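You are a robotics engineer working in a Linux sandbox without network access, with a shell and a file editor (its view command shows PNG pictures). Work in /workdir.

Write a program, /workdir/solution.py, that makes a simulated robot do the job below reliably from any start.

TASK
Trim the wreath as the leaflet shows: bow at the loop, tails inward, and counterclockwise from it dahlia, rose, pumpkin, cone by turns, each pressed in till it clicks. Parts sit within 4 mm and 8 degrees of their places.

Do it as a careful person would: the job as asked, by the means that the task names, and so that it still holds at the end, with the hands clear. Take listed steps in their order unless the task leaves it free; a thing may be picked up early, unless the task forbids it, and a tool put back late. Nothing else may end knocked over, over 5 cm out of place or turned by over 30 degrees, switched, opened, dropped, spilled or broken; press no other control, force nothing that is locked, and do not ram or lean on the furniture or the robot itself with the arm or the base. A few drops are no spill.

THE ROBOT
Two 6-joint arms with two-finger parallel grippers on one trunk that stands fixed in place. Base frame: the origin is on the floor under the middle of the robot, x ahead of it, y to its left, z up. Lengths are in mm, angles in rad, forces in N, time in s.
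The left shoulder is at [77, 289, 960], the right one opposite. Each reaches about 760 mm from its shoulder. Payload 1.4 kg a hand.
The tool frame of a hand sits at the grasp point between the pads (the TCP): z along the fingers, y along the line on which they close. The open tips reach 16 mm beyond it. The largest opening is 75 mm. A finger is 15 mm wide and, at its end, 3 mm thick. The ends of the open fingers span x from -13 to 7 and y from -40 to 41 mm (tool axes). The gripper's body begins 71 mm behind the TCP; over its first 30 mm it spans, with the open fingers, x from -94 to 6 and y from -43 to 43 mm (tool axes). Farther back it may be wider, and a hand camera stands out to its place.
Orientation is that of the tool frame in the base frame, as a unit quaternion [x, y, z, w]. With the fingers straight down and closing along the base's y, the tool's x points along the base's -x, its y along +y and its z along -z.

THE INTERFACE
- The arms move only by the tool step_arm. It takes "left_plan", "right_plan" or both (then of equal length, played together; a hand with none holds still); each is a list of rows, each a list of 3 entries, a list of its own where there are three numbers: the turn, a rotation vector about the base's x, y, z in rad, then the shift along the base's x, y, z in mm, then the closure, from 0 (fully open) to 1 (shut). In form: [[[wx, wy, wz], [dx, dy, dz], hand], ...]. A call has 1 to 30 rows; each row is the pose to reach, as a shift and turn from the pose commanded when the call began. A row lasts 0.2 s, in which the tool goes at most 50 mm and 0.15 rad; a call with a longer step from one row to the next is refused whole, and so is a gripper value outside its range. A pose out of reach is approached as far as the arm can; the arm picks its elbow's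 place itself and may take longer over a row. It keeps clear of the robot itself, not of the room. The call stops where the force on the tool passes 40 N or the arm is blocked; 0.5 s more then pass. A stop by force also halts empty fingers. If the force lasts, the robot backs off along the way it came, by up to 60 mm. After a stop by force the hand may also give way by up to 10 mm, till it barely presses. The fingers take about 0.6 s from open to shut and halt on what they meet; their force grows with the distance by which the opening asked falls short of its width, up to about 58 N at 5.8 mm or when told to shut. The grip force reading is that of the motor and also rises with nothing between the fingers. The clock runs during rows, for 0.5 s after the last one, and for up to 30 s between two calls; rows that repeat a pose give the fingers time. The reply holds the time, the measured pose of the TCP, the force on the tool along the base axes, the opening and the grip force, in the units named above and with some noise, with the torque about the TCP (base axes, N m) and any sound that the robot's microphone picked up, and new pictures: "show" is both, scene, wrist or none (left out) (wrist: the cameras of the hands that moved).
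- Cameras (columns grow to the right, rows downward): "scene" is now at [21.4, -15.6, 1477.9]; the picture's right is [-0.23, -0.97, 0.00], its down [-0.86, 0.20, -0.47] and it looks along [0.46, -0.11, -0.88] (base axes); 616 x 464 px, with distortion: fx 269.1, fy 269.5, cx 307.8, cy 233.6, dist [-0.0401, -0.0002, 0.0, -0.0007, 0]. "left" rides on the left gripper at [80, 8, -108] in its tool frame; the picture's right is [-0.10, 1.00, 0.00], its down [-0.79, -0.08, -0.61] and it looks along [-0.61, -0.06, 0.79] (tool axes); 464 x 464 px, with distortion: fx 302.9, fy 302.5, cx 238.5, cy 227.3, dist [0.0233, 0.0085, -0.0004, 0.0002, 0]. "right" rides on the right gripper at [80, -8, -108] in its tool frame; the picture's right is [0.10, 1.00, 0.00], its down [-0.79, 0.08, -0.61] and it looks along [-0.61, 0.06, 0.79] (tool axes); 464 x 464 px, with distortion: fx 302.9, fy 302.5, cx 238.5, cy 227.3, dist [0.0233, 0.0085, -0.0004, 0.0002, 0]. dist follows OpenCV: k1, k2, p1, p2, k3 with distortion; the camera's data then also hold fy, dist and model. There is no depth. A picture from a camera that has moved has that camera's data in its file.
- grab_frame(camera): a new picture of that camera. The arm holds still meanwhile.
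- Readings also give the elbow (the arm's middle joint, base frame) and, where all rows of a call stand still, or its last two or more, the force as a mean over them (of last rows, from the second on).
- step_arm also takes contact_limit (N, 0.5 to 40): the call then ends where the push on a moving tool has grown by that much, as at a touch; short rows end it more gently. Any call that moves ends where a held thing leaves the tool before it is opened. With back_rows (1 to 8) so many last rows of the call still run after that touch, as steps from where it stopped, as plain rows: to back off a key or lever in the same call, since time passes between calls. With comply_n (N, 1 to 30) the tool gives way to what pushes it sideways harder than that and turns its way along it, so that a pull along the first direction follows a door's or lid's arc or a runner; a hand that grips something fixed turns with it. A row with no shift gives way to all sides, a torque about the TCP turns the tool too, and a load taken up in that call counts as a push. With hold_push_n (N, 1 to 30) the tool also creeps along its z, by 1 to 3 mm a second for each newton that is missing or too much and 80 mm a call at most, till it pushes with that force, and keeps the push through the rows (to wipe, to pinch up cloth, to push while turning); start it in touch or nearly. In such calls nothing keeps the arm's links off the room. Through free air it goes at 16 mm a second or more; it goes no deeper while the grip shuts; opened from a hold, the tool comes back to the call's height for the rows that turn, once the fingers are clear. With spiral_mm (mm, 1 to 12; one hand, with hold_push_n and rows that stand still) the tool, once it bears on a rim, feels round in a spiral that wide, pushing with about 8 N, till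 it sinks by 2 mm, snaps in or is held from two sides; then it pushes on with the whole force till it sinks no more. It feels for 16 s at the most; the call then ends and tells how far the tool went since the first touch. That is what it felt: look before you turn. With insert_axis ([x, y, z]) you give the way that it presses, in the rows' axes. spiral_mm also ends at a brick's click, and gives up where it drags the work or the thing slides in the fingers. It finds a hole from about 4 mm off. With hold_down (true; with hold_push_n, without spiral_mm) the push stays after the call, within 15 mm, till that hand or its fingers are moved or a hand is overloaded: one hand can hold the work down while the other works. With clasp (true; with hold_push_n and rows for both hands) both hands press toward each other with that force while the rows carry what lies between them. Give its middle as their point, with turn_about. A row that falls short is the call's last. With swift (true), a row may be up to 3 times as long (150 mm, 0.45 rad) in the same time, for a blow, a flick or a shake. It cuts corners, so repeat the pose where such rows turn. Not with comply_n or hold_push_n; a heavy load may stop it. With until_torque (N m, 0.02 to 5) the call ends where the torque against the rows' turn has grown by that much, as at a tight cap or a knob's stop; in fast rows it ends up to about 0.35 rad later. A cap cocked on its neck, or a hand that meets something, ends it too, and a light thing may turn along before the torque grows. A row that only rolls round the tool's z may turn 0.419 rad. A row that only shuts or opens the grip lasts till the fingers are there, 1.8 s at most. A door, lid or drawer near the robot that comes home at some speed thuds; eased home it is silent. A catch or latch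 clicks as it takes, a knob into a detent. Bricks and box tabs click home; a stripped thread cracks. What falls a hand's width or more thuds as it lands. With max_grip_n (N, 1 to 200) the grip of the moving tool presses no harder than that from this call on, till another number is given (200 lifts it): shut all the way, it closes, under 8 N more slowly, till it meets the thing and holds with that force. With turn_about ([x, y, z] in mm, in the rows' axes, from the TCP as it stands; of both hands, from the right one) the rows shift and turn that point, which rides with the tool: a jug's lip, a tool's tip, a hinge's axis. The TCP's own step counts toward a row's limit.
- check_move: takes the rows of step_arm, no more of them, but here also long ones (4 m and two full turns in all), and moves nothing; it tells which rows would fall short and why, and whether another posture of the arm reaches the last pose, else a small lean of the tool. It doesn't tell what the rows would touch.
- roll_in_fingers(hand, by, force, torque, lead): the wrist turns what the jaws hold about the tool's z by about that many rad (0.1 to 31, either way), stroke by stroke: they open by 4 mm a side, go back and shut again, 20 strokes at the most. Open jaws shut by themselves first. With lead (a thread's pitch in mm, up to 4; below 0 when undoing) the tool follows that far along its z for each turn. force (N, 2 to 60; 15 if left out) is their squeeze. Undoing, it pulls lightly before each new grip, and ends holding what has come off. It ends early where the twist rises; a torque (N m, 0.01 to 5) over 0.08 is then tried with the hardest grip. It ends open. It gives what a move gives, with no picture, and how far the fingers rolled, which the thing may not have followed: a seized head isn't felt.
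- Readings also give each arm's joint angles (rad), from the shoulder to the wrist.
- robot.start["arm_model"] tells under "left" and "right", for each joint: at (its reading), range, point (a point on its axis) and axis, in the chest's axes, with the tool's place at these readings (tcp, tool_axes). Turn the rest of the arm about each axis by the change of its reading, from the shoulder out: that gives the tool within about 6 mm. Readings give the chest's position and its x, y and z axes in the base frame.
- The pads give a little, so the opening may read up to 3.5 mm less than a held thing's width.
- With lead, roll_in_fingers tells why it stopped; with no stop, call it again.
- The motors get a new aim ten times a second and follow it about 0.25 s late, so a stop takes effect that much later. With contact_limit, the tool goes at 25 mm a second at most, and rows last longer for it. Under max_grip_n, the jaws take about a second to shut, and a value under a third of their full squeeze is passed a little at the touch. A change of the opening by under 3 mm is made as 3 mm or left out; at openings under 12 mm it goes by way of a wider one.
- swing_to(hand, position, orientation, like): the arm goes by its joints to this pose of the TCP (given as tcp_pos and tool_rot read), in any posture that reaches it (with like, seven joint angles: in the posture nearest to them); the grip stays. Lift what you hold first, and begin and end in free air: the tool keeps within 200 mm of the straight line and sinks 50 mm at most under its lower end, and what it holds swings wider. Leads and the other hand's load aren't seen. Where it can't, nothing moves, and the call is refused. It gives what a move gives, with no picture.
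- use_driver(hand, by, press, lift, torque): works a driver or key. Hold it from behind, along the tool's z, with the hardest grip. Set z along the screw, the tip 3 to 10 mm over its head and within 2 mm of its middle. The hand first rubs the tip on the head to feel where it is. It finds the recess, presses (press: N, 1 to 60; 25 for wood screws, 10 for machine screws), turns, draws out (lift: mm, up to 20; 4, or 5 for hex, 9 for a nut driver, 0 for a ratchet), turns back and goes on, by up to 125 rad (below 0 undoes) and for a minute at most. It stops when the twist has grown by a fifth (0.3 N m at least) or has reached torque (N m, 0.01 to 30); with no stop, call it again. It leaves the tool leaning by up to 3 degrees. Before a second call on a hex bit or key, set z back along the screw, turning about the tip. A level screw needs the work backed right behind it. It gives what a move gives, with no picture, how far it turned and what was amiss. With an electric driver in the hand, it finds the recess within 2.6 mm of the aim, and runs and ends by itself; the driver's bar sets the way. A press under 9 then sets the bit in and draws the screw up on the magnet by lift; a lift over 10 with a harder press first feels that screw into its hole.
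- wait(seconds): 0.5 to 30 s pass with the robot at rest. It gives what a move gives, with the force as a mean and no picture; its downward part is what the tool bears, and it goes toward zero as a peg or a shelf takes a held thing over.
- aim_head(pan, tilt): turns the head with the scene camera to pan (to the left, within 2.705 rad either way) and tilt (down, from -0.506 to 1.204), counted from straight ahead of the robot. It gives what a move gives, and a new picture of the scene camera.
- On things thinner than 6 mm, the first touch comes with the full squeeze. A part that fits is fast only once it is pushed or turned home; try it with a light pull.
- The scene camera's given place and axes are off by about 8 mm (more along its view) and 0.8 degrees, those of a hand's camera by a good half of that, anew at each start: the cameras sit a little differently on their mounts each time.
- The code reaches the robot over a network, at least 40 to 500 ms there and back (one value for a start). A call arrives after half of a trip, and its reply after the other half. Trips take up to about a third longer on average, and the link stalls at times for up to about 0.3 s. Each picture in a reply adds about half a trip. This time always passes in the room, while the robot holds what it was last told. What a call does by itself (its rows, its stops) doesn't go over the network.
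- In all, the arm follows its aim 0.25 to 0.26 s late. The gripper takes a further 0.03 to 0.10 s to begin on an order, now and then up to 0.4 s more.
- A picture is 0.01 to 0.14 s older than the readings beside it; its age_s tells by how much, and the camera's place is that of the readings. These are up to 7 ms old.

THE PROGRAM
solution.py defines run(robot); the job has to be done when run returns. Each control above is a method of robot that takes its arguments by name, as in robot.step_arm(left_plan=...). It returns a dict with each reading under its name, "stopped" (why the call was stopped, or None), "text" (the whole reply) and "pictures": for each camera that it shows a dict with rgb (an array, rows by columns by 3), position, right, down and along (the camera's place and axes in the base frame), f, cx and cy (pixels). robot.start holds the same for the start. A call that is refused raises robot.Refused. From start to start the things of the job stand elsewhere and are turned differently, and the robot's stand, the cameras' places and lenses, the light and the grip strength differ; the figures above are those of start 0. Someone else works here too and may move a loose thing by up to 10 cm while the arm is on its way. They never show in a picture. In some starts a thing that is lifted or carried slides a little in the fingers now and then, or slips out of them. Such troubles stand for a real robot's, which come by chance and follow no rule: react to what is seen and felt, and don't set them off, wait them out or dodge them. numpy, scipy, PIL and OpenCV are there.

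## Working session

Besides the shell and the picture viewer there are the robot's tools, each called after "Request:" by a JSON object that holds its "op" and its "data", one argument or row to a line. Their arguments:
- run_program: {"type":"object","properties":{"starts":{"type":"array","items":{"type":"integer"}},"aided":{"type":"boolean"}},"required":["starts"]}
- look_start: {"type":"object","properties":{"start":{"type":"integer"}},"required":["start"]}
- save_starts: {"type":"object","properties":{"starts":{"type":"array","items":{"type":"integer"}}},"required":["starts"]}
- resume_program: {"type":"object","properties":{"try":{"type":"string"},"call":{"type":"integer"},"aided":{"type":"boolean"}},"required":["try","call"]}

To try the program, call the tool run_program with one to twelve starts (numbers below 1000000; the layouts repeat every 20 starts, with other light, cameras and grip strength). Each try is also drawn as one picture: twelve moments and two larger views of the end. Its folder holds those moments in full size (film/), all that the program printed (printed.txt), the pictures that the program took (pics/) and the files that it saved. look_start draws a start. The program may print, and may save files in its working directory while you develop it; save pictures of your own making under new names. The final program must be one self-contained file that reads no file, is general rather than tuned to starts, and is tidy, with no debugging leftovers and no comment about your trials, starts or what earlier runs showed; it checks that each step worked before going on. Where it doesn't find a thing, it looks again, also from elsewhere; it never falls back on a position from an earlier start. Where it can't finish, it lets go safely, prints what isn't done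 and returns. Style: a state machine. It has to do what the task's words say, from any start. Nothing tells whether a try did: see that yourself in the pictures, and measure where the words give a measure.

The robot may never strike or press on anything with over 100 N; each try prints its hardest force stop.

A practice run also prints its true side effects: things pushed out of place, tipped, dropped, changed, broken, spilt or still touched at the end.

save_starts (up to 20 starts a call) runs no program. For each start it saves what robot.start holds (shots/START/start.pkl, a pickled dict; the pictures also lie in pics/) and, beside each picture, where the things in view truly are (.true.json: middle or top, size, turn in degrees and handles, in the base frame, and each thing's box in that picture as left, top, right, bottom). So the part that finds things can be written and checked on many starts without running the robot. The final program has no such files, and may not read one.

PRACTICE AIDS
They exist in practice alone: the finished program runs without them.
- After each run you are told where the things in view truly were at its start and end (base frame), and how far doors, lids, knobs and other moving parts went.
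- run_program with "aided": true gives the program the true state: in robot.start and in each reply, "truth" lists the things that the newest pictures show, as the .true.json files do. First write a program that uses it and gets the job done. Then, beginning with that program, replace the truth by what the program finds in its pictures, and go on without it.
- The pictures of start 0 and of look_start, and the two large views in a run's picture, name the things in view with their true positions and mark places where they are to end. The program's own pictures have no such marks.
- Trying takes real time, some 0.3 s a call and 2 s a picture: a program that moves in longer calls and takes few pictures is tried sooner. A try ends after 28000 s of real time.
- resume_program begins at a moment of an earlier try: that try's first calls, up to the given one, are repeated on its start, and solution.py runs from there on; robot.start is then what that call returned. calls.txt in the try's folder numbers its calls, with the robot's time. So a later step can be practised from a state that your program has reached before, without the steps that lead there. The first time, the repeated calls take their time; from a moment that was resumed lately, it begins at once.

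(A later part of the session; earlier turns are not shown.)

```bash
cd /workdir; cat src/z_job.py
```

```text
# ---------------------------------------------------------------- the job, as a state machine

LEAST_LIKENESS = 200.0
MOST_ROUNDS = 18
MOST_SETBACKS = 60


class Job:
    """Each state is a method that returns the next state, or None at the end."""

    def __init__(self, robot):
        self.body = Body(robot)
        self.pilot = Pilot(self.body)
        self.room = self.calibration = self.planner = self.scene = self.places = None
        self.whites = {}
        self.part = self.hand = self.hole = self.handover = self.in_hand = None
        self.rounds = dict.fromkeys(KINDS, 0)
        self.duds, self.tried, self.missed, self.silent = [], [], [], []
        self.handlings = self.misses = self.setbacks = 0

    def run(self, state):
        while state is not None:
            checkpoint(self, state)  #dev
            try:
                state = state()
            except (Setback, ValueError, IndexError) as setback:
                print(f"Setback: {setback}.")
                note("SETBACK", setback, "" if isinstance(setback, Setback) else traceback.format_exc())  #dev
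                self.setbacks += 1
                state = self.recover if self.setbacks < MOST_SETBACKS + 4 else None
        self.report()

    def survey(self):
        """Finds the ring and what stands round it."""
        for hand in HANDS:
            self.park(hand)
        for pan, tilt in ((0.0, 1.0), (0.0, 0.85), (0.25, 1.1), (-0.25, 1.1)):
            self.scene = View("scene", self.body.call("aim_head", pan=pan, tilt=tilt)["pictures"]["scene"])
            self.room = self.pilot.room = find_room(self.scene)
            if self.room is not None:
                return self.calibrate
        return None

    def calibrate(self):
        """Learns from the holes how the arms and cameras truly stand."""
        room = self.room
        self.calibration = Calibration(self.body.models, room.boards)
        pixels = self.scene.project(self.calibration.holes())
        for hand in HANDS:
            views, counts = [], []
            for q in calibration_tour(self.pilot, hand):
                if self.pilot.travel(hand, q):
                    views.append(self.body.look(hand))
                    counts.append(len(self.calibration.add(views[-1])))
            note("holes", counts)  #dev
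            if np.count_nonzero(counts) < max(3, 0.6 * len(counts)):
                raise Setback("the ring's holes aren't where they seemed to be")
            self.calibration.add_fingertips(views)
            self.whites[hand] = table_colour([self.body.repose(view) for view in views], room.ring)
            self.park(hand)
        self.calibration.digest()
        self.scene.pose = trued_pose(self.scene, pixels, self.calibration.holes())
        self.whites["scene"] = table_colour([self.scene], room.ring)
        again = find_room(self.scene) or room
        room.block, room.leaflet, room.wall, room.front = again.block, again.leaflet, again.wall, again.front
        self.planner, self.places = Planner(self.pilot), [board.where for board in room.boards]
        return self.choose

    def choose(self):
        """Looks over the table and settles on the next part."""
        self.overlook()
        if not self.due():
            return None
        self.planner.loose = self.likely_parts(self.scene)
        return self.examine if self.settle_on(self.planner.loose) else self.search

    def search(self):
        """Looks for a missing part from close by, all over the table."""
        self.room.front = GRID_X[0]
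        for hand in HANDS:
            for q in search_tour(self.pilot, hand):
                if self.pilot.travel(hand, q) and self.settle_on(self.likely_parts(self.body.look(hand))):
                    self.park(OTHER[self.hand])
                    return self.examine
            self.park(hand)
        self.rounds[self.due()[0]] += MOST_ROUNDS // 3
        return self.choose

    def examine(self):
        """Finds how the part and its near neighbours lie, from close looks."""
        planner, sights = self.planner, []
        for count, q in enumerate(close_views(planner, self.hand, self.part.middle)):
            self.travel(self.hand, q)
            sights.append(self.sight(self.hand))
            if count:
                fit, score = self.seek_on_table(self.part, sights)
                directions = np.array([sight.camera.pos for sight in sights]) - fit.part.middle
                if score < 0 or fit.stem > 15 and angle_between(directions[:, None], directions).max() > rad(40):
                    break
        note("EXAMINE", self.part.kind.name, self.hand, fit.part.middle, "tilt", np.degrees(angle_between(fit.part.axis, UP)), "score", score, "head", fit.head, "stem", fit.stem, "true", truth_near(self.part.kind, fit.part.middle))  #dev
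        if score < LEAST_LIKENESS or (fit.stem < 6 and fit.head < 0.4) or planner.is_placed(fit.part):
            self.duds.append(self.part)
            raise Setback(f"no {self.part.kind.name} is where one seemed to be")
        self.part = fit.part
        self.hole = planner.hole_of(self.part)
        if self.hole is not None:
            return self.press_home
        for i, other in enumerate(planner.loose):
            if norm(other.middle - self.part.middle) < (85 if other.kind.round and self.part.kind.round else 120):
                fit, score = self.seek_on_table(other, sights)
                planner.loose[i] = fit.part if score > LEAST_LIKENESS else other
        return self.pick

    def pick(self):
        body, hand, part = self.body, self.hand, self.part
        grasp = self.planner.best_grasp(hand, part, self.missed)
        if grasp.cost > 1.5:
            grasp = min(grasp, self.planner.best_grasp(OTHER[hand], part, self.missed), key=lambda each: each.cost)
        hand = self.hand = grasp.hand
        note("GRASP", hand, "cost", grasp.cost, grasp.tool.pos, "z", grasp.tool.rot[:, 2] * 10, "open", grasp.opening, "axis in hand", grasp.held.axis * 10)  #dev
        if not np.isfinite(grasp.cost):
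            raise Setback(f"the {part.kind.name} is out of reach")
        self.missed.append(grasp.tool)
        self.park(OTHER[hand])
        body.grip(hand, grasp.opening)
        self.travel(hand, body.models[hand].joints(lifted(grasp.tool, grasp.opening)))
        sight = self.sight(hand)
        shown = likeness(part, sight)[0]
        note("  last look", shown)  #dev
        if shown < 0 and sum(same_place(part, other) for other in self.tried) < 2:
            raise Setback(f"the {part.kind.name} is no longer there")
        above = grasp.tool.shifted(45 * way_up(grasp.tool))
        if (body.straight(hand, above, pace=0.4) or body.settle(hand, above, 2.5, tries=1) > 12
                or body.straight(hand, grasp.tool, pace=0.3) or body.settle(hand, grasp.tool, 1.2, tries=2) > 5):
            raise Setback(f"the way to the {part.kind.name} is blocked")
        self.close_on(hand, grasp, part.on(body.tool(hand).inverse()))
        start = body.tool(hand)
        if body.straight(hand, start.shifted(28 * UP), pace=0.3) or body.settle(hand, start.shifted(28 * UP), 10, tries=1) > 16:
            body.straight(hand, start, pace=0.4)
            self.release(hand)
            raise Setback(f"the {part.kind.name} is stuck")
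        self.rise(hand)
        self.missed.pop()
        return self.inspect

    def inspect(self):
        """Measures with both hands' cameras how the part sits in the fingers."""
        body, hand, other = self.body, self.hand, OTHER[self.hand]
        middle = lift(self.room.ring.where[:2], PASS_Z)
        self.park(other)
        tool, held = Pose(middle, leaning(outward(hand, middle), rad(35))), self.pilot.loads[hand]
        self.travel(hand, body.models[hand].joints(lifted(tool, body.width(hand), held)))
        sights = [self.sight(hand, hand)]
        for attempt in range(3):
            q = side_view(self.pilot, hand, sights)
            if q is not None and self.pilot.travel(other, q):
                sights.append(self.sight(other, hand))
            fit, score = seek_part(held.kind, sights, held.middle, 12.0, expected=held)
            note("INSPECT", hand, "w", body.width(hand), "middle", fit.part.middle, "axis", fit.part.axis * 10, "tip moved", fit.part.pose.pos - held.pose.pos, "score", score, "head", fit.head, "stem", fit.stem, "doubt", np.degrees(fit.tilt_doubt), fit.place_doubt)  #dev
            held = self.pilot.loads[hand] = fit.part
            self.in_hand = InHand(held, sights[0])
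            if fit.tilt_doubt < rad(2.2) and fit.stem > 20 and (attempt or self.in_hand.stem > 8 and not self.misses):
                break
        self.check_load(hand)
        firm = body.width(hand) > 0.7 * held.kind.width
        cost = self.planner.best_seat(hand, held)[0] + 1.5 * self.misses if firm else np.inf
        note("  seat cost", cost)  #dev
        if cost > 1.5 and self.handlings < 5:
            self.handover = self.planner.best_pass(hand, held)
            if self.handover is not None and self.handover[1].cost + PASS_COST < cost:
                return self.hand_over
        return self.insert if cost < 6 else self.lay_down

    def hand_over(self):
        """Passes the part to the other hand, which takes it in a better grip."""
        body, giver, (tool, grasp) = self.body, self.hand, self.handover
        taker = grasp.hand
        note("PASS", giver, "cost", grasp.cost, "width", grasp.width, "axis in taker", grasp.held.axis * 10, "giver z", tool.rot[:, 2] * 10, "taker z", grasp.tool.rot[:, 2] * 10)  #dev
        self.handlings += 1
        self.park(taker)
        self.travel(giver, body.models[giver].joints(tool))
        body.grip(taker, grasp.opening)
        self.travel(taker, body.models[taker].joints(backed(body.tool(giver) @ tool.inverse() @ grasp.tool, 55)))
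        giving = body.tool(giver)
        goal = giving @ tool.inverse() @ grasp.tool
        body.settle(taker, backed(goal, 55), 1.5, tries=1)
        try:
            stopped = body.straight(taker, goal, pace=0.3) or body.settle(taker, goal, 1.2, tries=3) > 4
            note("  giver pushed", body.tool(giver).gap(giving)[0])  #dev
            if stopped or body.tool(giver).gap(giving)[0] > 5:
                raise Setback("the hands met")
            self.check_load(giver)
            self.close_on(taker, grasp, self.pilot.loads[giver].on(body.tool(taker).inverse() @ body.tool(giver)))
            body.grip(giver, body.width(giver) + 12)
            self.pilot.loads[giver], self.hand, self.misses = None, taker, 0
        finally:
            empty = OTHER[self.hand]
            body.straight(empty, backed(body.tool(empty), 55), pace=0.4)
        self.check_load(taker)
        return self.inspect

    def insert(self):
        """Sets the peg into a hole and presses it home, if the fingers leave room for that."""
        body, hand, ring = self.body, self.hand, self.room.ring
        self.park(OTHER[hand])
        held = self.pilot.loads[hand]
        cost, hole, rot = self.planner.best_seat(hand, held)
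        rot = rot @ held.pose.rot.T
        note("SEAT", hole, "cost", cost, "z", rot[:, 2] * 10)  #dev
        self.travel(hand, hole_view(self.planner, hand, Pose(ring.holes()[hole] - rot @ held.pose.pos, rot), ring.holes()[hole]))
        sight = self.sight(hand, hand)
        before = ring.holes()[hole]  #dev
        self.calibration.relocate(ring, ring.where, 2.5)
        seen = self.calibration.add(sight.view, 4.0, self.planner.filled)
        self.calibration.digest()
        slid = InHand(held, sight).slide(self.in_hand)
        note("  holes", seen, hole in seen, "moved", ring.holes()[hole] - before, "slid", slid, "stems", InHand(held, sight).stem, self.in_hand.stem)  #dev
        if not any(seen < len(HOLE_KINDS)):
            raise Setback("the ring's holes aren't where they were")
        if slid > 2.0 + self.handlings / 2:
            raise Setback(f"the {held.kind.name} has slid in the fingers")
        tool = Pose(ring.holes()[hole] - rot @ held.pose.pos, rot)
        self.travel(hand, body.models[hand].joints(lifted(tool, body.width(hand), held)))
        if body.straight(hand, tool.shifted(12 * UP), pace=0.5):
            raise Setback("the way to the hole is blocked")
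        room = self.planner.finger_room(tool.shifted(-PEG_LENGTH * UP), body.width(hand))
        insertion, clicks = Insertion(body, hand, held, rot, ring.holes()[hole], PEG_LENGTH + min(room, 0)), body.clicks
        if not any(insertion.peck() for attempt in range(10)):
            insertion.withdraw()
            self.misses += 1
            raise Setback(f"the {held.kind.name} didn't find its hole")
        if room > 1.5 and norm(held.middle) < 25 and body.clicks == clicks:
            insertion.press([22.0, 28.0], [0.15, 0.27], -PEG_LENGTH)
        clicked = body.clicks > clicks
        note("DONE" if clicked else "SET", hole, "pecks", len(insertion.touches) + 1, "room", room, "tip", insertion.offset())  #dev
        if clicked:
            self.planner.filled.add(hole)
        self.release(hand)
        self.part = seated(ring, hole)
        return self.choose if clicked else self.examine

    def press_home(self):
        """Presses with the fingertips on a part that stands in its hole."""
        body, kind = self.body, self.part.kind
        crown, opening = self.part.pose.place(kind.corners[:, 2].max() * UP), 14.0 * kind.round
        hand, tool = self.planner.best_press(crown, opening)
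        note("TAMP", hand, crown, "z", tool.rot[:, 2] * 10)  #dev
        self.park(OTHER[hand])
        body.grip(hand, opening)
        self.travel(hand, body.models[hand].joints(lifted(tool.shifted(15 * UP), opening)))
        touch = Touch(body, hand, FINGER_END, tool.rot, crown)
        for height in (12.0, 7.0, 7.0):
            touch.go(touch.joints([0.0, 0.0], height))
        touch.push(1.5, sink=8.0)
        clicked = touch.press([22.0, 29.0], [0.0, 0.07, 0.14], 12.0)
        note("DONE" if clicked else "SILENT", self.hole)  #dev
        self.rise(hand)
        self.silent = [hole for hole in self.silent if hole != self.hole] if clicked else self.silent + [self.hole]
        if clicked or self.silent.count(self.hole) > 2:
            self.planner.filled.add(self.hole)
            return self.choose
        self.hand = hand
        body.grip(hand, FULL_OPENING)
        return self.examine

    def lay_down(self):
        """Lets go of the part on the table inside the ring."""
        body, hand = self.body, self.hand
        held = self.pilot.loads[hand]
        places = lift(self.room.ring.where[:2] + square_grid(32.0, 32.0).reshape(-1, 2), TABLE_Z)
        crowding = tightness(parts_distance(self.planner.loose, places + 20 * UP) - 35) + norm(places - places[4]) / 50
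        swing, lean = grid_of(rad(np.arange(-180, 180, 20)), rad(np.arange(-30, 51, 10)))
        rot = leaning(swing, lean)
        lowest = (held.pose.place(held.kind.corners) @ rot[:, 2].T).min(0)
        tools = Pose(places[crowding.argmin()] - apply(rot, held.middle) * [1, 1, 0] + np.outer(2 - lowest, UP), rot)
        tool = tools[(self.planner.pose_costs(hand, tools, body.width(hand) + 10) - rot[:, 2] @ held.axis).argmin()]
        self.park(OTHER[hand])
        self.travel(hand, body.models[hand].joints(lifted(tool, body.width(hand), held)))
        body.straight(hand, tool, pace=0.4)
        self.release(hand)
        return self.choose

    def recover(self):
        """Brings the hands into the free air and goes on with what they still hold."""
        self.body.call("wait", seconds=0.5)
        for hand in HANDS:
            if self.body.width(hand) < 3:
                self.pilot.loads[hand] = None
            self.rise(hand)
        if self.planner is None:
            return self.survey if self.setbacks < 4 else None
        if self.pilot.loads[self.hand or "left"] is None:
            return self.choose
        self.handlings += 1
        if self.handlings > 6 or self.setbacks >= MOST_SETBACKS:
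            return self.lay_down
        self.overlook()
        return self.inspect

    def report(self):
        filled = self.planner.filled if self.planner else set()
        for hole, kind in enumerate(HOLE_KINDS):
            if hole not in filled or hole in self.silent:
                print(f"Not done: the {kind.name} at hole {hole}", "didn't click." if hole in filled else "isn't in.")
        print(f"{len(filled - set(self.silent))} of {len(HOLE_KINDS)} parts have clicked home.")

    # Steps that the states share.

    def due(self):
        """The kinds that are still to be done, in the leaflet's order."""
        return [kind for kind in KINDS
                if self.planner.free_holes(kind) and self.rounds[kind] < MOST_ROUNDS and self.setbacks < MOST_SETBACKS]

    def overlook(self):
        """Takes a new picture of the table, clear of the arms, and follows any board that has been moved."""
        for hand in HANDS:
            self.park(hand)
        view = View("scene", self.body.call("grab_frame", camera="scene")["pictures"]["scene"])
        view.pose = self.scene.pose
        for board, place in zip(self.room.boards, self.places):
            where = traced(board, place, self.scene, view)
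            if norm((where - board.where) * [1, 1, 130]) > 7:
                note("BOARD MOVED", where - board.where)  #dev
                self.calibration.relocate(board, where, 4.0)
        self.scene, self.places = view, [board.where for board in self.room.boards]

    def likely_parts(self, view):
        """The loose parts that a picture shows, as many of each kind as are missing."""
        planner = self.planner
        spots = spot_parts(view, self.whites[view.camera], self.room, planner.sockets(), planner.placed())
        for spot in spots:
            spot.score -= 0.3 * sum(same_place(spot.part, dud) for dud in self.duds)
        spots = sorted((spot for spot in spots if spot.score > 0.3), key=lambda spot: -spot.score)
        note("spots", [(s.part.middle[:2].round().tolist(), round(float(s.score), 2)) for s in spots if s.part.kind is self.due()[0]][:6])  #dev
        return [part for kind in KINDS for part in
                [spot.part for spot in spots if spot.part.kind is kind][:len(planner.free_holes(kind))]]

    def settle_on(self, parts):
        """Chooses the part of the due kind that has given least trouble; tells whether there is one."""
        candidates = [part for part in parts if [part.kind] == self.due()[:1]]
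        if candidates:
            self.part = min(candidates, key=lambda part: sum(same_place(part, other) for other in self.tried))
            self.planner.loose = [part for part in self.planner.loose if not same_place(part, self.part)]
            self.tried.append(self.part)
            self.hand = min(HANDS, key=lambda hand: norm(self.part.middle - arm_base(hand)))
            self.rounds[self.part.kind] += 1
            self.handlings = self.misses = 0
        return bool(candidates)

    def sight(self, hand, holder=None):
        """A look with a hand's camera at the table, or at what a hand holds."""
        view = self.body.look(hand)
        hands = [(self.body.tool(each), self.body.width(each)) for each in (HANDS if holder else [hand])]
        if holder is None:
            return Sight(view, self.whites[hand], hands)
        return Sight(view, self.whites[hand], hands, self.body.tool(holder), 0.3 if holder == hand else 1.2)

    def seek_on_table(self, part, sights):
        seat = seated(self.room.ring, 0)
        expected = seat if part.kind is BOW and norm(part.middle - seat.middle) < 45 else None
        return seek_part(part.kind, sights, lift(part.middle[:2], 774.0), [24.0, 24.0, 21.0], self.planner.sockets(), expected)

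    def check_load(self, hand):
        if self.pilot.loads[hand] is not None and self.body.width(hand) < 3:
            raise Setback(f"the {self.pilot.loads[hand].kind.name} has slipped out of the fingers")

    def travel(self, hand, q):
        arrived = self.pilot.travel(hand, q)
        self.check_load(hand)
        if not arrived:
            raise Setback(f"the {hand} hand didn't get through")

    def park(self, hand):
        if not self.pilot.rest(hand):
            raise Setback(f"the {hand} hand didn't get to its rest")
        if self.pilot.loads[hand] is None:
            self.body.grip(hand, FULL_OPENING)

    def rise(self, hand):
        tool = self.body.tool(hand)
        goal = lifted(tool, self.body.width(hand), self.pilot.loads[hand])
        if tool.gap(goal)[0] > 4:
            self.body.straight(hand, goal, pace=0.4)
        self.check_load(hand)

    def close_on(self, hand, grasp, held):
        width = self.body.grip(hand, 0.0)
        if not 0.35 * grasp.width < width < grasp.width + 18:
            self.body.grip(hand, grasp.opening)
            raise Setback(f"the fingers missed the {held.kind.name}")
        self.pilot.loads[hand] = Part(held.kind, held.pose.shifted([0.0, grasp.held.middle[1] - held.middle[1], 0.0]))

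    def release(self, hand):
        self.body.grip(hand, self.body.width(hand) + 9)
        self.pilot.loads[hand] = None
        self.rise(hand)
        self.body.grip(hand, FULL_OPENING)


def run(robot):
    job = Job(robot)
    job.run(job.survey)
```

```bash
cd /workdir; cat src/j_sight.py; cat dev/build.py
```

```text
# ---------------------------------------------------------------- seeing parts

def soft(value, width):
    return np.clip(0.5 + value / width, 0, 1)


def crinkle(light, plain, sigma):
    """How much the brightness varies on a small scale, among the plain pixels alone."""
    def mean(image, width):
        return blur(image * plain, width) / (blur(plain, width) + 1e-3)
    return mean(np.abs(mean(light, sigma / 3) - mean(light, sigma)), sigma)


def colour_maps(image):
    """How surely each pixel has each of the parts' colours; one half where the dark hands may hide it."""
    red, green, blue = np.moveaxis(blur(image, 0.7), 2, 0)
    total = red + green + blue + 0.06
    hue = (green - blue) / np.maximum(red - blue, 0.02)
    strength = (red - blue) / (red + 0.02)
    chroma = (np.maximum.reduce([red, green, blue]) - np.minimum.reduce([red, green, blue])) / total
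    warm = np.minimum(soft(hue - 0.16, 0.1), soft(0.6 - hue, 0.1))
    grey = np.minimum(soft(0.07 - chroma, 0.04), soft(green - 0.3, 0.1))
    petals = crinkle(np.log(image.mean(2) + 0.02), cv2.erode(np.float32(grey > 0.5), disc(1)), 3.0)
    maps = {"green": soft((green - np.maximum(red, blue)) / total - 0.025, 0.04),
            "red": soft((red - green - 3 * np.maximum(green - blue, 0)) / total - 0.07, 0.08),
            "orange": np.minimum.reduce([warm, soft(strength - 0.54, 0.12), soft(red - 0.4, 0.1)]),
            "brown": np.minimum.reduce([warm, soft(strength - 0.2, 0.12), soft(0.44 - red, 0.16)]),
            "pale": grey * (0.2 + 0.8 * soft(petals - 0.024, 0.02))}
    for name in ("brown", "pale"):
        maps[name] = cv2.morphologyEx(maps[name], cv2.MORPH_CLOSE, disc(2))
    hidden = 0.5 * np.minimum(soft(0.06 - chroma, 0.03), soft(0.36 - green, 0.12))
    return {name: np.maximum(sure, hidden).astype(np.float32) for name, sure in maps.items()}


def hand_mask(view, tool, opening):
    """Where a hand at this pose covers the picture."""
    finger = np.array([(x, opening / 2 + y, z) for z, low, high, thick in FINGER_SECTIONS
                       for x in (low, high) for y in (0, thick)])
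    palm = np.array(list(itertools.product([-94.0, 8.0], [-43.0, 43.0], [-88.0, -60.0])))
    mask = np.zeros(view.rgb.shape[:2], np.uint8)
    for corners in (finger, finger * [1, -1, 1], palm):
        cv2.fillConvexPoly(mask, cv2.convexHull(view.project(tool.place(corners)).astype(np.int32)), 1)
    return cv2.dilate(mask, disc(3)) > 0


class Sight:
    """A view's colours, with the camera's pose in the frame in which a part is sought and how far off that may be."""

    def __init__(self, view, white, hands=(), frame=None, doubt=0.5):
        self.view, self.doubt = view, doubt
        self.camera = view.pose if frame is None else frame.inverse() @ view.pose
        self.image = view.rgb.astype(np.float32) / np.float32(white)
        self.maps = colour_maps(self.image)
        for tool, opening in hands:
            covered = hand_mask(view, tool, opening)
            self.maps["brown"][covered] = self.maps["pale"][covered] = 0.5

    def project(self, points):
        return self.view.pixels((points - self.camera.pos) @ self.camera.rot)

    def leeway(self, point):
        """The covariance of where a thing at this point seems to be; its size tells little of its distance."""
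        line = point - self.camera.pos
        return self.doubt ** 2 * np.eye(3) + 0.04 ** 2 * np.outer(line, line)

    def scale(self, point):
        """Pixels for a millimetre at this point."""
        return self.view.focal[0] / max(norm(point - self.camera.pos), 30.0)


def outline(part, sight):
    """Points on the visible edges of a part's pieces, with their normals in the picture and their pieces."""
    pieces, scale = part.kind.pieces, sight.scale(part.middle)
    corners = [part.pose.place(piece.corners) for piece in pieces]
    corners = [c[cv2.convexHull(sight.project(c).astype(np.float32), returnPoints=False)[:, 0]] for c in corners]
    hulls = [sight.project(c) for c in corners]
    sides = [unit(np.roll(hull, -1, 0) - hull) @ [[0, -1], [1, 0]] for hull in hulls]
    found = []
    for i, piece in enumerate(pieces):
        loop = np.vstack([corners[i], corners[i][:1]])
        run = np.r_[0, np.cumsum(norm(np.diff(sight.project(loop), axis=0)))]
        marks = np.arange(0, run[-1], scale * (0.8 + piece.rough))
        points = np.stack([np.interp(marks, run, column) for column in loop.T], 1)
        normals = sides[i][np.searchsorted(run, marks, "right") - 1]
        beside = sight.project(points) + 1.2 * scale * normals
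        sightline = points[:, None] + unit(sight.camera.pos - points)[:, None] * np.arange(3.0, 60, 3)[:, None]
        shown = part.distance(sightline).min(1) > -1.3
        for j, other in enumerate(pieces):
            if j != i and other.colour == piece.colour:
                shown &= ((beside[:, None] - hulls[j]) * sides[j]).sum(-1).max(1) > 0
        found.append((points[shown], normals[shown], np.full(shown.sum(), i)))
    return [np.concatenate(column) for column in zip(*found)]


def find_edges(part, sight, reach):
    """For a part's outline: how far out each true edge lies (in mm) and how clear it is."""
    points, normals, index = outline(part, sight)
    offsets, clear = np.zeros(len(points)), np.zeros(len(points))
    for i, piece in enumerate(part.kind.pieces):
        mine = index == i
        if not mine.any():
            continue
        start, outwards = sight.project(points[mine])[:, None], normals[mine][:, None] * sight.scale(part.middle)
        side = int(4 * (2.6 + piece.rough / 2))
        count = int(4 * (reach + 0.5 + 1.5 * piece.rough)) + side
        steps = np.arange(-count, count + 1) / 4
        profiles = sample(sight.maps[piece.colour], start + outwards * steps[:, None], 0.5)
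        kernel = np.sin(np.pi * np.arange(-side, side + 1) / side)
        change = np.lib.stride_tricks.sliding_window_view(profiles, len(kernel), 1) @ (-2 * kernel / np.abs(kernel).sum())
        best = (change - 0.15 * np.abs(steps[side:-side] / steps[-side])).argmax(1)
        found = steps[side + best]
        clear[mine] = soft(change[np.arange(len(best)), best] - 0.58, 0.16) * (best > 0) * (best < change.shape[1] - 1)
        if piece.rough < 1:
            colours = sample(sight.image, start + outwards * (found[:, None] + np.linspace(-2.4, 2.4, 17))[..., None])
            inner, outer = colours[:, :3].mean(1, keepdims=True), colours[:, -3:].mean(1, keepdims=True)
            contrast = ((inner - outer) ** 2).sum(-1)
            shares = np.clip(((colours[:, 3:-3] - outer) * (inner - outer)).sum(-1) / (contrast + 1e-6), 0, 1)
            found = found + (contrast[:, 0] > 0.02) * 0.3 * (shares - 0.5).sum(1)
        offsets[mine] = found
    return points, normals, index, offsets, clear


def likeness(part, sight, floor=-np.inf):
    """The area of a part's picture that has the due colours, less the area that hasn't: of its head and its stem."""
    labels = np.zeros(sight.image.shape[:2], np.uint8)
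    pieces = part.kind.pieces
    for piece in pieces if part.pose.local(sight.camera.pos)[2] > 23 else pieces[::-1]:
        corners = np.maximum(part.pose.place(piece.corners), [-np.inf, -np.inf, floor])
        hull = cv2.convexHull(np.int32(8 * sight.project(corners)))
        cv2.fillConvexPoly(labels, hull, 2 if piece.colour == "green" else 1, shift=3)
    return np.array([(2 * sight.maps[colour][labels == label] - 1).sum() for label, colour
                     in ((1, part.kind.colour), (2, "green"))]) / sight.scale(part.middle) ** 2


@dataclass
class Fit:
    """A part fitted to pictures: the covariance of its turn and shift, and how much of its head and stem was seen."""
    part: Part
    cover: np.ndarray
    head: float
    stem: float

    @property
    def tilt_doubt(self):
        across = self.part.pose.rot[:, :2 if self.part.kind.round else 3]
        return np.sqrt(np.linalg.eigvalsh(across.T @ self.cover[:3, :3] @ across)[-1])

    @property
    def place_doubt(self):
        return np.sqrt(np.linalg.eigvalsh(self.cover[3:, 3:])[-1])


def spread(angle, shift):
    return np.diag(np.r_[np.broadcast_to(angle, 3), np.broadcast_to(shift, 3)] ** 2)


def fit_part(guess, cover, sights, reaches=(5.0, 4.0, 3.0, 2.0, 1.5, 1.0, 1.0)):
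    """Moves a part from a guess, which may be off by this covariance, till its edges lie on those in the pictures."""
    prior = np.linalg.inv(block_diag(cover, *(sight.leeway(guess.middle) for sight in sights)))
    roughs = np.array([piece.rough for piece in guess.kind.pieces])
    state, part = np.zeros(len(prior)), guess
    for reach in reaches:
        normal, pull, seen = prior.copy(), -prior @ state, []
        for n, sight in enumerate(sights):
            own = slice(6 + 3 * n, 9 + 3 * n)
            moved = part.nudged(np.r_[np.zeros(3), state[own]])
            points, normals, index, offsets, clear = find_edges(moved, sight, reach)
            shifts = sight.project(points[:, None] + np.eye(3)) - sight.project(points)[:, None]
            outwards = (shifts * normals[:, None]).sum(-1) / sight.scale(part.middle)
            slopes = np.zeros((len(points), len(state)))
            slopes[:, :3], slopes[:, 3:6], slopes[:, own] = np.cross(points - moved.middle, outwards), outwards, outwards
            noise = np.hypot(roughs[index], 0.5 / sight.scale(part.middle))
            agree = clear / (1 + (offsets / (1.5 * noise + 0.5 * (reach - 1))) ** 2)
            weight = agree / (2 * noise + 0.5 * (reach - 1)) ** 2
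            normal += slopes.T @ (slopes * weight[:, None])
            pull += slopes.T @ (offsets * weight)
            seen.append((agree, index))
        step = np.linalg.solve(normal, pull)
        state, part = state + step, part.nudged(step[:6])
    agree, index = (np.concatenate(column) for column in zip(*seen))
    head = index >= len(roughs) - len(guess.kind.head)
    return Fit(part, np.linalg.inv(normal)[:6, :6], agree[head].sum() / max(head.sum(), 1), agree[index < 2].sum())


class InHand:
    """Where a hand's own camera sees the tip and the middle of a held part, in millimetres across its view."""

    def __init__(self, held, sight):
        fit = fit_part(held, spread(0.06, 4.0), [sight])
        self.stem = fit.stem
        self.places = sight.project([fit.part.pose.pos, fit.part.middle]) / sight.scale(held.middle)

    def slide(self, earlier):
        """How far the part has moved; its tip counts only where the stem shows about as well as it did."""
        tip, middle = norm(self.places - earlier.places)
        return max(tip if self.stem > 0.6 * earlier.stem > 4 else 0.0, middle - 0.5)


def postures(kind):
    """Axes in which a part may lie."""
    if kind.round:
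        share, yaw = np.linspace(1, -1, 260), 2.4 * np.arange(260)
        return axis_turn(2, yaw) @ axis_turn(1, np.arccos(share))
    yaw, pitch, roll = grid_of(rad(np.arange(0, 360, 12)), rad([-26, -8, 8, 30]), rad([-32, -12, 0, 12, 32, 180]))
    return axis_turn(2, yaw) @ axis_turn(1, pitch) @ axis_turn(0, roll)


def probes(kind):
    """Points about a part's middle that are to show its colour (positive weight), not to show it, or to be green."""
    points = np.random.default_rng(1).uniform(kind.corners.min(0) - 12, kind.corners.max(0) + 12, (4000, 3))
    depth = kind.distance(points)
    inside = points[(depth < (-2 if kind.round else 0.5)) & (points[:, 2] > 24)][:36]
    outside = points[(depth > 5) & (depth < 9) & (points[:, 2] > 20)][:24]
    stem = np.outer([2.0, 7.0, 12.0, 17.0, 20.0], UP)
    return [(0, 1.0, inside), (0, -0.6, outside), (1, 0.5 if kind.round else 0.1, stem)]


def seek_part(kind, sights, centre, reach, sockets=None, expected=None):
    """The best fit of a part whose middle is within a reach of the centre, however it lies, and its likeness.

    With sockets, the holes that it may stand in, it is sought on the table and is upright in case of doubt.
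    An expected part, too, wins in case of doubt.
    """
    cell, rim = 3.0, 21
    count = np.ceil(np.broadcast_to(reach, 3) / cell).astype(int)
    cells = centre + cell * np.stack(np.meshgrid(*[np.arange(-n - rim, n + rim + 1) for n in count], indexing="ij"), -1)
    votes = np.ones((2,) + cells.shape[:3], np.float32)
    for sight in sights:
        head, green = (blur(sight.maps[name], 1.2 * sight.scale(centre)) for name in (kind.colour, "green"))
        both = np.dstack([head, np.maximum(np.minimum(1.4 * green, 1), 0.4 * head)])
        votes = np.minimum(votes, np.moveaxis(sample(both, sight.project(cells), 0.5), -1, 0))
    rots, cells = postures(kind), cells[rim:-rim, rim:-rim, rim:-rim]
    scores = np.zeros((len(rots), *cells.shape[:3]), np.float32)
    for layer, weight, points in probes(kind):
        shifts = rim + np.round((points - kind.waist * UP) @ np.swapaxes(rots, 1, 2) / cell).astype(int).clip(-rim, rim)
        windows = np.lib.stride_tricks.sliding_window_view(votes[layer] * np.float32(weight / len(points)), cells.shape[:3])
        for shift in np.swapaxes(shifts, 0, 1):
            scores += windows[tuple(shift.T)]
    if sockets is not None:
        above = cells[0, 0, :, 2] + ((kind.corners - kind.waist * UP) @ rots[:, 2].T).min(0)[:, None] - TABLE_Z
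        scores -= (0.03 * np.maximum(-3 - above, 0) + 0.004 * np.maximum(above - 7, 0))[:, None, None]
    flat = scores.reshape(len(rots), -1)
    best, places, found = flat.max(1), cells.reshape(-1, 3)[flat.argmax(1)], []

    def worth(part, floor=-np.inf):
        return np.mean([likeness(part, sight, floor) for sight in sights], 0) @ [1.0, 2.0]

    def consider(guess, cover, floor=-np.inf, favour=1.0):
        fit = fit_part(guess, cover, sights)
        if favour == 1 and sockets is not None and kind.round and angle_between(fit.part.axis, UP) < rad(35):
            return
        score = worth(fit.part, floor)
        found.append((score + (favour - 1) * abs(score) + 4 * fit.stem, fit))

    if expected is not None:
        consider(expected, spread(0.15, 4.0), favour=1.05)
    if sockets is not None and kind.round:
        nearest = sockets[norm(sockets - places[0]).argmin()]
        if norm((nearest - places[0])[:2]) < 10:
            consider(Part(kind, Pose(nearest - RACK_DEPTH * UP, rots[0])), spread(0.004, [1.5, 1.5, 0.5]), BOARD_Z, 1.2)
        else:
            consider(Part(kind, Pose(lift(places[0, :2], TABLE_Z), rots[0])), spread(0.004, [6.0, 6.0, 0.7]), favour=1.15)
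    guesses = []
    for attempt in range(4 if kind.round else 40):
        i = best.argmax()
        guesses.append(Part(kind, Pose(places[i] - kind.waist * rots[i, :, 2], rots[i])))
        alike = angle_between(rots[..., 2], rots[i, :, 2]) < 0.4
        best[alike & (kind.round | (angle_between(rots[..., 0], rots[i, :, 0]) < 0.4))] = -np.inf
    for guess in guesses[:2] + sorted(guesses[2:], key=worth)[-4:]:
        consider(guess, spread(0.25, 6.0))
    score, fit = max(found, key=lambda pair: pair[0])
    return fit, score
"""build.py final | dev [RUN CALL [STATE]] [file.py ...]"""
import glob,sys,re
s='\n\n'.join(open(f).read() for f in sorted(glob.glob('/workdir/src/*.py')))
a=sys.argv[1:]
if a[0]=='final': s=''.join(l for l in s.splitlines(True) if not l.rstrip().endswith('#dev'))
else:
    s+='\n\n'+open('/workdir/dev/tail.py').read()
    r=[x for x in a[1:] if not x.endswith('.py')]
    if r: s+='\nRESUME=%r\n'%((r[0],int(r[1]),*r[2:]),)
    for x in a[1:]:
        if x.endswith('.py'): s+='\n\n'+open(x).read()
compile(s,'solution','exec');open('/workdir/solution.py','w').write(s)
```

```bash
cd /workdir; cat tmp/w2.py; cat tmp/o1.py; cat tmp/r10.py; cat dev/S.py; cat dev/tail.py; cat tmp/ed.py
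```

```text
import sys,glob,re;sys.path.insert(0,'/workdir/dev')
from S import *
runs=sorted(glob.glob('/workdir/runs/02[45]_start*'))+['/workdir/runs/021_start%d'%i for i in (1,3,8)]
for r in runs:
    run=r.split('/')[-1];job=state_of(run);view=job.scene;room=job.room
    top = from_above(view, view.rgb, BOARD_Z).astype(np.float32) + 1
    middle = (np.abs(GRID[..., 0] - 560) < 240) & (np.abs(GRID[..., 1]) < 400)
    plain = top.max(2) < 1.3 * top.min(2)
    top /= np.median(top[middle & plain], 0)
    red, green, blue = np.moveaxis(top, 2, 0)
    wood = (blue < 0.75 * red) & (green > 0.66 * red) & (green < 0.92 * red) & (red > 0.55)
    rk=min(room.racks,key=lambda k:k.where[1]);right=rk.where[1]-RACK_HALF[1]
    ok=(GRID[..., 0] > room.front + 15) & (GRID[..., 1] > room.wall) & (GRID[..., 1] < right-14)
    orange=(green<0.66*red)&(blue<0.7*green)&(red>.55)
    w2=wood&ok&~(cv2.dilate(orange.astype(np.uint8),disc(3))>0)
    out=[]
    for w in (wood&ok,w2):
        b,s=peak(stencil_fit(w, lambda xy: box_distance(xy, BLOCK_HALF[:2]), 46) * (GRID[..., 1] < right - 30));out+=[(b-rk.where[:2]).round(),'%.2f'%s]
    b,s=peak(disc_mean((green<0.6*red)&ok&(blue>0.75*green),40));out+=[(b-rk.where[:2]).round(),'%.2f'%s]
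    print(run,*out)
import sys,glob,re;sys.path.insert(0,'/workdir/dev')
from S import *
for r in sorted(glob.glob('/workdir/runs/02[1-5]_start*')):
    run=r.split('/')[-1]
    if not os.path.exists(r+'/dev.txt') or 'out of reach, appr' not in open(r+'/dev.txt').read(): continue
    L=read_log(run,());off=offset_of(run);job=state_of(run)
    for i,(n,k,rp) in enumerate(L):
        if 'out of reach, appr' in rp['text'] and n=='step_arm':
            h='left' if 'left_plan' in k else 'right';q=inverse(h,read_pose(rp,h))
            c,ra=hand_spheres(rp[h+'_width']);c=forward(h,q)[0].place(c);lc,lr=link_spheres(h,q);c=np.vstack([c,lc]);ra=np.r_[ra,lr]
            g=plate_distance(c)-ra
            t=[l for l in rp['text'].split('\n') if 'out of reach' in l][0]
            print(run[1:3]+'_'+run[9:],i+off,h[0],len(k[h+'_plan']),'gap %.0f'%g.min(),g.argmin(),c[g.argmin()].round(),'own %.0f'%own_arm_gap(h,q,c,ra),rp['stopped'] and 'STOP',t[t.index('can:')+4:][:100 if i+off!=515 else 900])
import sys,glob,re;sys.path.insert(0,'/workdir/dev')
from S import *
for a in sys.argv[1:]:
    run,c=a.split(':');job=state_of(run,int(c));P=job.planner;hand=job.hand;part=job.part;kind=part.kind;model=job.body.models[hand]
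    print(run,kind.name,part.middle,'axis',part.axis,'wall',P.room.wall,'block',P.room.block,'near',[(p.kind.name,p.middle) for p in P.loose if norm(p.middle-part.middle)<130])
    t=time.time();g=P.best_grasp(hand,part);print('  cost',g.cost,'t %.1f'%(time.time()-t))
    if np.isfinite(g.cost):
        q=model.joints(g.tool);c,r=arm_spheres(model,q,g.opening);td=table_distance(P.room,c)-r;rd=room_distance(P.room,c)-r
        print('  z',g.tool.rot[:,2],'y',g.tool.rot[:,1],'held',g.held.middle,g.held.axis,'open',g.opening,'room',joint_room(q),'tab',td.min(),td.argmin(),'wall',rd.min(),rd.argmin(),'parts',(parts_distance(P.loose,c)-r).min(),'own',(part.distance(c)-r).min())
import sys,glob,pickle,time,os
sys.path.insert(0,'/workdir/tmp')
for _f in sorted(glob.glob('/workdir/src/*.py'))+['/workdir/dev/tail.py']: exec(compile(open(_f).read(),_f,'exec'))
np.set_printoptions(precision=2,suppress=True,linewidth=170)
from mont import mont
class _Q:
    n=0;clock=0;truth=None
    def say(s,*a): print(*a)
LOG=_Q()
def read_pose(r,h): return Pose(np.array(r[h+'_tcp_pos'],float),Rotation.from_quat(r[h+'_tool_rot']).as_matrix())
def models_of(start): return {h:ArmModel(h,read_pose(start,h).inverse()@given_pose(start['pictures'][h])) for h in HANDS}
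def true_ring(start):
    t=[t for t in start['truth'] if 'ring' in t['name']][0];a=rad(t['yaw']+90)
    return Ring(np.array([t['centre'][0]-21*np.cos(a),t['centre'][1]-21*np.sin(a),a]))
def read_log(run,want=None):
    "list of (name,args,reply); pictures decoded for the calls in want (all if None). Index = call number less the resume offset"
    L=[];f=open('/workdir/runs/%s/log.pk'%run,'rb')
    while True:
        try: n,k,r=pickle.load(f)
        except Exception: return L
        if want is None or len(L) in want:
            for p in r['pictures'].values(): p['rgb']=cv2.imdecode(p['rgb'],1)
        else: r['pictures']={}
        L.append((n,k,r))
def offset_of(run):
    import re;m=re.search(r"^RESUME=\('[^']*', (\d+)",open('/workdir/runs/%s/solution.py'%run).read(),re.M);return int(m.group(1)) if m else 0
def state_of(run,call=None):
    cs=sorted(int(f.split('state')[-1][:-3]) for f in glob.glob('/workdir/runs/%s/state*.pk'%run))
    c=cs[0] if call is None else max(x for x in cs if x<=call)
    return restore('/workdir/runs/%s/state%d.pk'%(run,c))[0]
def log_views(L,models):
    play={h:0. for h in HANDS};prev=L[0][2];out=[]
    for i,(n,k,r) in enumerate(L):
        r={**prev,'pictures':{},**r}
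        for h in HANDS:
            dq=inverse(h,read_pose(r,h))[0]-inverse(h,read_pose(prev,h))[0];play[h]=np.clip(play[h]+dq,-ArmModel.BASE_PLAY,ArmModel.BASE_PLAY)
        prev=r
        for c,p in r.get('pictures',{}).items():
            if n=='grab_frame' and c!=k['camera']:continue
            v=View(c,p);v.call=i;v.r=r;v.qs={h:inverse(h,read_pose(r,h))-np.eye(6)[0]*play[h] for h in HANDS}
            if c in HANDS:
                v.q=inverse(c,v.pose@models[c].given_mount.inverse());v.q[0]-=play[c];v.opening=r[c+'_width']
            out.append(v)
    return out
def repose(v,models):
    if v.camera in HANDS: m=models[v.camera];v.tool=m.tool(v.q);v.pose=v.tool@m.mount()
def up(v): return (v.rgb[::-1,::-1,::-1] if v.camera!='scene' else v.rgb[...,::-1]).copy()
def true_things(L):
    T=[]
    for n,k,r in L:
        for t in r.get('truth') or []:
            if ('pick' in t['name'] or 'bow' in t['name']) and not any(u['name']==t['name'] and norm(np.array(u['centre'])-t['centre'])<10 for u in T): T.append(t)
    return T
_logs={}
def load_fit(path):
    kind,S,a,k,fit,score,truth=restore(path);run=path.split('runs/')[1].split('/')[0]
    if run not in _logs:
        _logs.clear();f=open('/workdir/runs/%s/log.pk'%run,'rb');_logs[run]=[]
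        try:
            while True: _logs[run].append(pickle.load(f)[2]['pictures'])
        except Exception: pass
    sights=[]
    for v,aa,kk in S: v.rgb=cv2.imdecode(_logs[run][v.call][v.camera]['rgb'],1);sights.append(Sight(v,*aa,**kk))
    return kind,sights,a,k,fit,score,truth
def tiles(ims,labels,width=1800,out='/workdir/tmp/m.png'):
    rows=[[]];w=0
    for im,l in zip(ims,labels):
        im=im.copy();cv2.putText(im,l,(2,12),0,.42,(0,255,255),1,cv2.LINE_AA);im[:,-2:]=255;im[-1:]=255
        if w+im.shape[1]>width: rows.append([]);w=0
        rows[-1].append(im);w+=im.shape[1]
    rows=[np.hstack(r) for r in rows];W=max(r.shape[1] for r in rows)
    cv2.imwrite(out,np.vstack([np.pad(r,((0,0),(0,W-r.shape[1]),(0,0))) for r in rows]))
exec(open('/workdir/dev/up16.py').read(),globals());upgrade16=upgrade;del upgrade
import resource,sys,pickle,os,time,traceback,io
np.set_printoptions(precision=1,suppress=True,linewidth=200)
class Logged:
    def __init__(s,robot):
        s.robot=robot;s.start=robot.start;s.Refused=robot.Refused;s.n=0;s.f=open('dev.txt','w');s.p=open('log.pk','wb');s.keep('start',{},robot.start);s.clock=0;s.truth=robot.start.get('truth')
    def keep(s,name,k,r):
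        r=dict(r);r['pictures']={c:{**p,'rgb':cv2.imencode('.png',np.ascontiguousarray(p['rgb']))[1]} for c,p in (r.get('pictures') or {}).items()}
        pickle.dump((name,k,r),s.p);s.p.flush()
    def say(s,*a): print(*a,file=s.f,flush=True)
    def __getattr__(s,name):
        def f(**k):
            r=getattr(s.robot,name)(**k);s.n+=1;s.keep(name,k,r);s.clock=r.get('clock',s.clock);s.truth=r.get('truth',s.truth)
            extra=[l for l in r['text'].split('\n') if l and not l.startswith(('left_','right_','chest','head','clock','stops so','right joints','left joints'))]
            h=None if name!='step_arm' else 'left' if 'left_plan' in k else 'right'
            if h: s.say('   #%d'%(s.n+OFFSET),h[0],{a:b for a,b in k.items() if 'plan' not in a} or '',len(k[h+'_plan']),np.array(k[h+'_plan'][-1][1]),'->',np.array(r[h+'_tcp_pos']),'F',np.array(r[h+'_wrist_force']),'w',r[h+'_width'],r[h+'_grasp_force'],'t',r.get('clock'),extra or '')
            else: s.say('   #%d'%(s.n+OFFSET),name,k)
            return r
        return f
def note(*a): LOG.say(*[('%.2f'%x if isinstance(x,float) else x) for x in a])
def checkpoint(job,state):
    if os.path.exists('/workdir/STOP') or os.path.exists('STOP'): raise KeyboardInterrupt
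    note('==',state.__name__,'#%d'%(LOG.n+OFFSET),'t',LOG.clock,'cpu %.0f'%time.process_time(),'mb',resource.getrusage(0).ru_maxrss>>10,time.strftime('%H:%M:%S'))
    if state.__name__ in KEEP:
        robot,job.body.robot=job.body.robot,None;job.body.reading.pop('pictures',None)
        class P(pickle.Pickler):
            def persistent_id(s,o): return o.name if isinstance(o,Kind) else 'class '+o.__name__ if isinstance(o,type) and globals().get(o.__name__) is o and o.__module__==Job.__module__ else None
        P(open('state%d.pk'%(LOG.n+OFFSET),'wb')).dump((job,state.__name__));job.body.robot=robot
def restore(path):
    class U(pickle.Unpickler):
        def persistent_load(s,i): return globals()[i[6:]] if i.startswith('class ') else next(k for k in KINDS if k.name==i)
    return U(open(path,'rb')).load()
KEEP=('choose','examine','pick','inspect','hand_over','insert','press_home')
RESUME=None;OFFSET=0;EXPERIMENT=None
def run(robot):
    global LOG,OFFSET
    LOG=Logged(robot)
    try:
        if RESUME:
            OFFSET=RESUME[1];job,state=restore('/workdir/runs/%s/state%d.pk'%RESUME[:2]);job.body.robot=LOG
            fresh=Job.__new__(Job);fresh.body=job.body
            if len(RESUME)>2: state=RESUME[2]
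            if 'upgrade' in globals(): upgrade(job)
        else: job,state=Job(LOG),'survey'
        if EXPERIMENT: EXPERIMENT(job)
        else: job.run(getattr(job,state))
    except KeyboardInterrupt: print('dev stop')
    except Exception:
        LOG.say(traceback.format_exc());print('CRASH',traceback.format_exc()[-600:])
def _pickler(f):
    class P(pickle.Pickler):
        def persistent_id(s,o): return o.name if isinstance(o,Kind) else 'class '+o.__name__ if isinstance(o,type) and globals().get(o.__name__) is o and o.__module__==Job.__module__ else None
    return P(f)
_look,_sight,_seek=Body.look,Sight.__init__,seek_part
def _look2(s,hand):
    v=_look(s,hand);v.call=LOG.n;return v
def _sight2(s,view,*a,**k):
    _sight(s,view,*a,**k);s.args=(view,a,k)
def overlay(part,sights,size=200,span=62):
    ims=[]
    for s in sights:
        c=s.project(part.middle-6*part.axis);k=size/(2*span*s.scale(part.middle)/1.2);sg=1 if s.view.camera=='scene' else -1
        M=np.array([[sg*k,0,size/2-sg*k*c[0]],[0,sg*k,size/2-sg*k*c[1]]])
        im=cv2.warpAffine((255*np.clip(s.image[...,::-1]/1.3,0,1)**.7).astype(np.uint8),M,(size,size),flags=cv2.INTER_CUBIC)
        try:
            for p in s.project(outline(part,s)[0])@M[:,:2].T+M[:,2]: cv2.circle(im,(int(p[0]*8),int(p[1]*8)),5,(255,255,0),-1,cv2.LINE_AA,3)
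        except Exception: pass
        ims.append(im)
    return np.hstack(ims)
def truth_near(kind,point):
    T=[t for t in LOG.truth or [] if kind.name in t['name']]
    t=min(T,key=lambda t:norm(np.array(t['centre'])-point),default=None)
    return t and (t['centre'],t['tilt'],t['yaw'])
def seek_part(kind,sights,*a,**k):
    fit,score=_seek(kind,sights,*a,**k)
    if isinstance(LOG,Logged):
        import copy
        os.makedirs('fits',exist_ok=True);name='fits/%04d_%d'%(LOG.n+OFFSET,len([f for f in os.listdir('fits') if f.startswith('%04d'%(LOG.n+OFFSET)) and f.endswith('pk')]));S=[]
        for s in sights: v=copy.copy(s.args[0]);v.rgb=None;S.append((v,*s.args[1:]))
        _pickler(open(name+'.pk','wb')).dump((kind,S,a,k,fit,score,LOG.truth));cv2.imwrite(name+'.png',overlay(fit.part,sights))
    return fit,score
Body.look,Sight.__init__=_look2,_sight2
def sub(f,a,b,n=1):
    s=open('/workdir/src/'+f).read();assert s.count(a)>=1,(f,a);assert n is None or s.count(a)==n,(f,a,s.count(a));open('/workdir/src/'+f,'w').write(s.replace(a,b))
def between(f,a,b,new):
    s=open('/workdir/src/'+f).read();i=s.index(a);j=s.index(b,i) if b else len(s);open('/workdir/src/'+f,'w').write(s[:i]+new+s[j:])
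```

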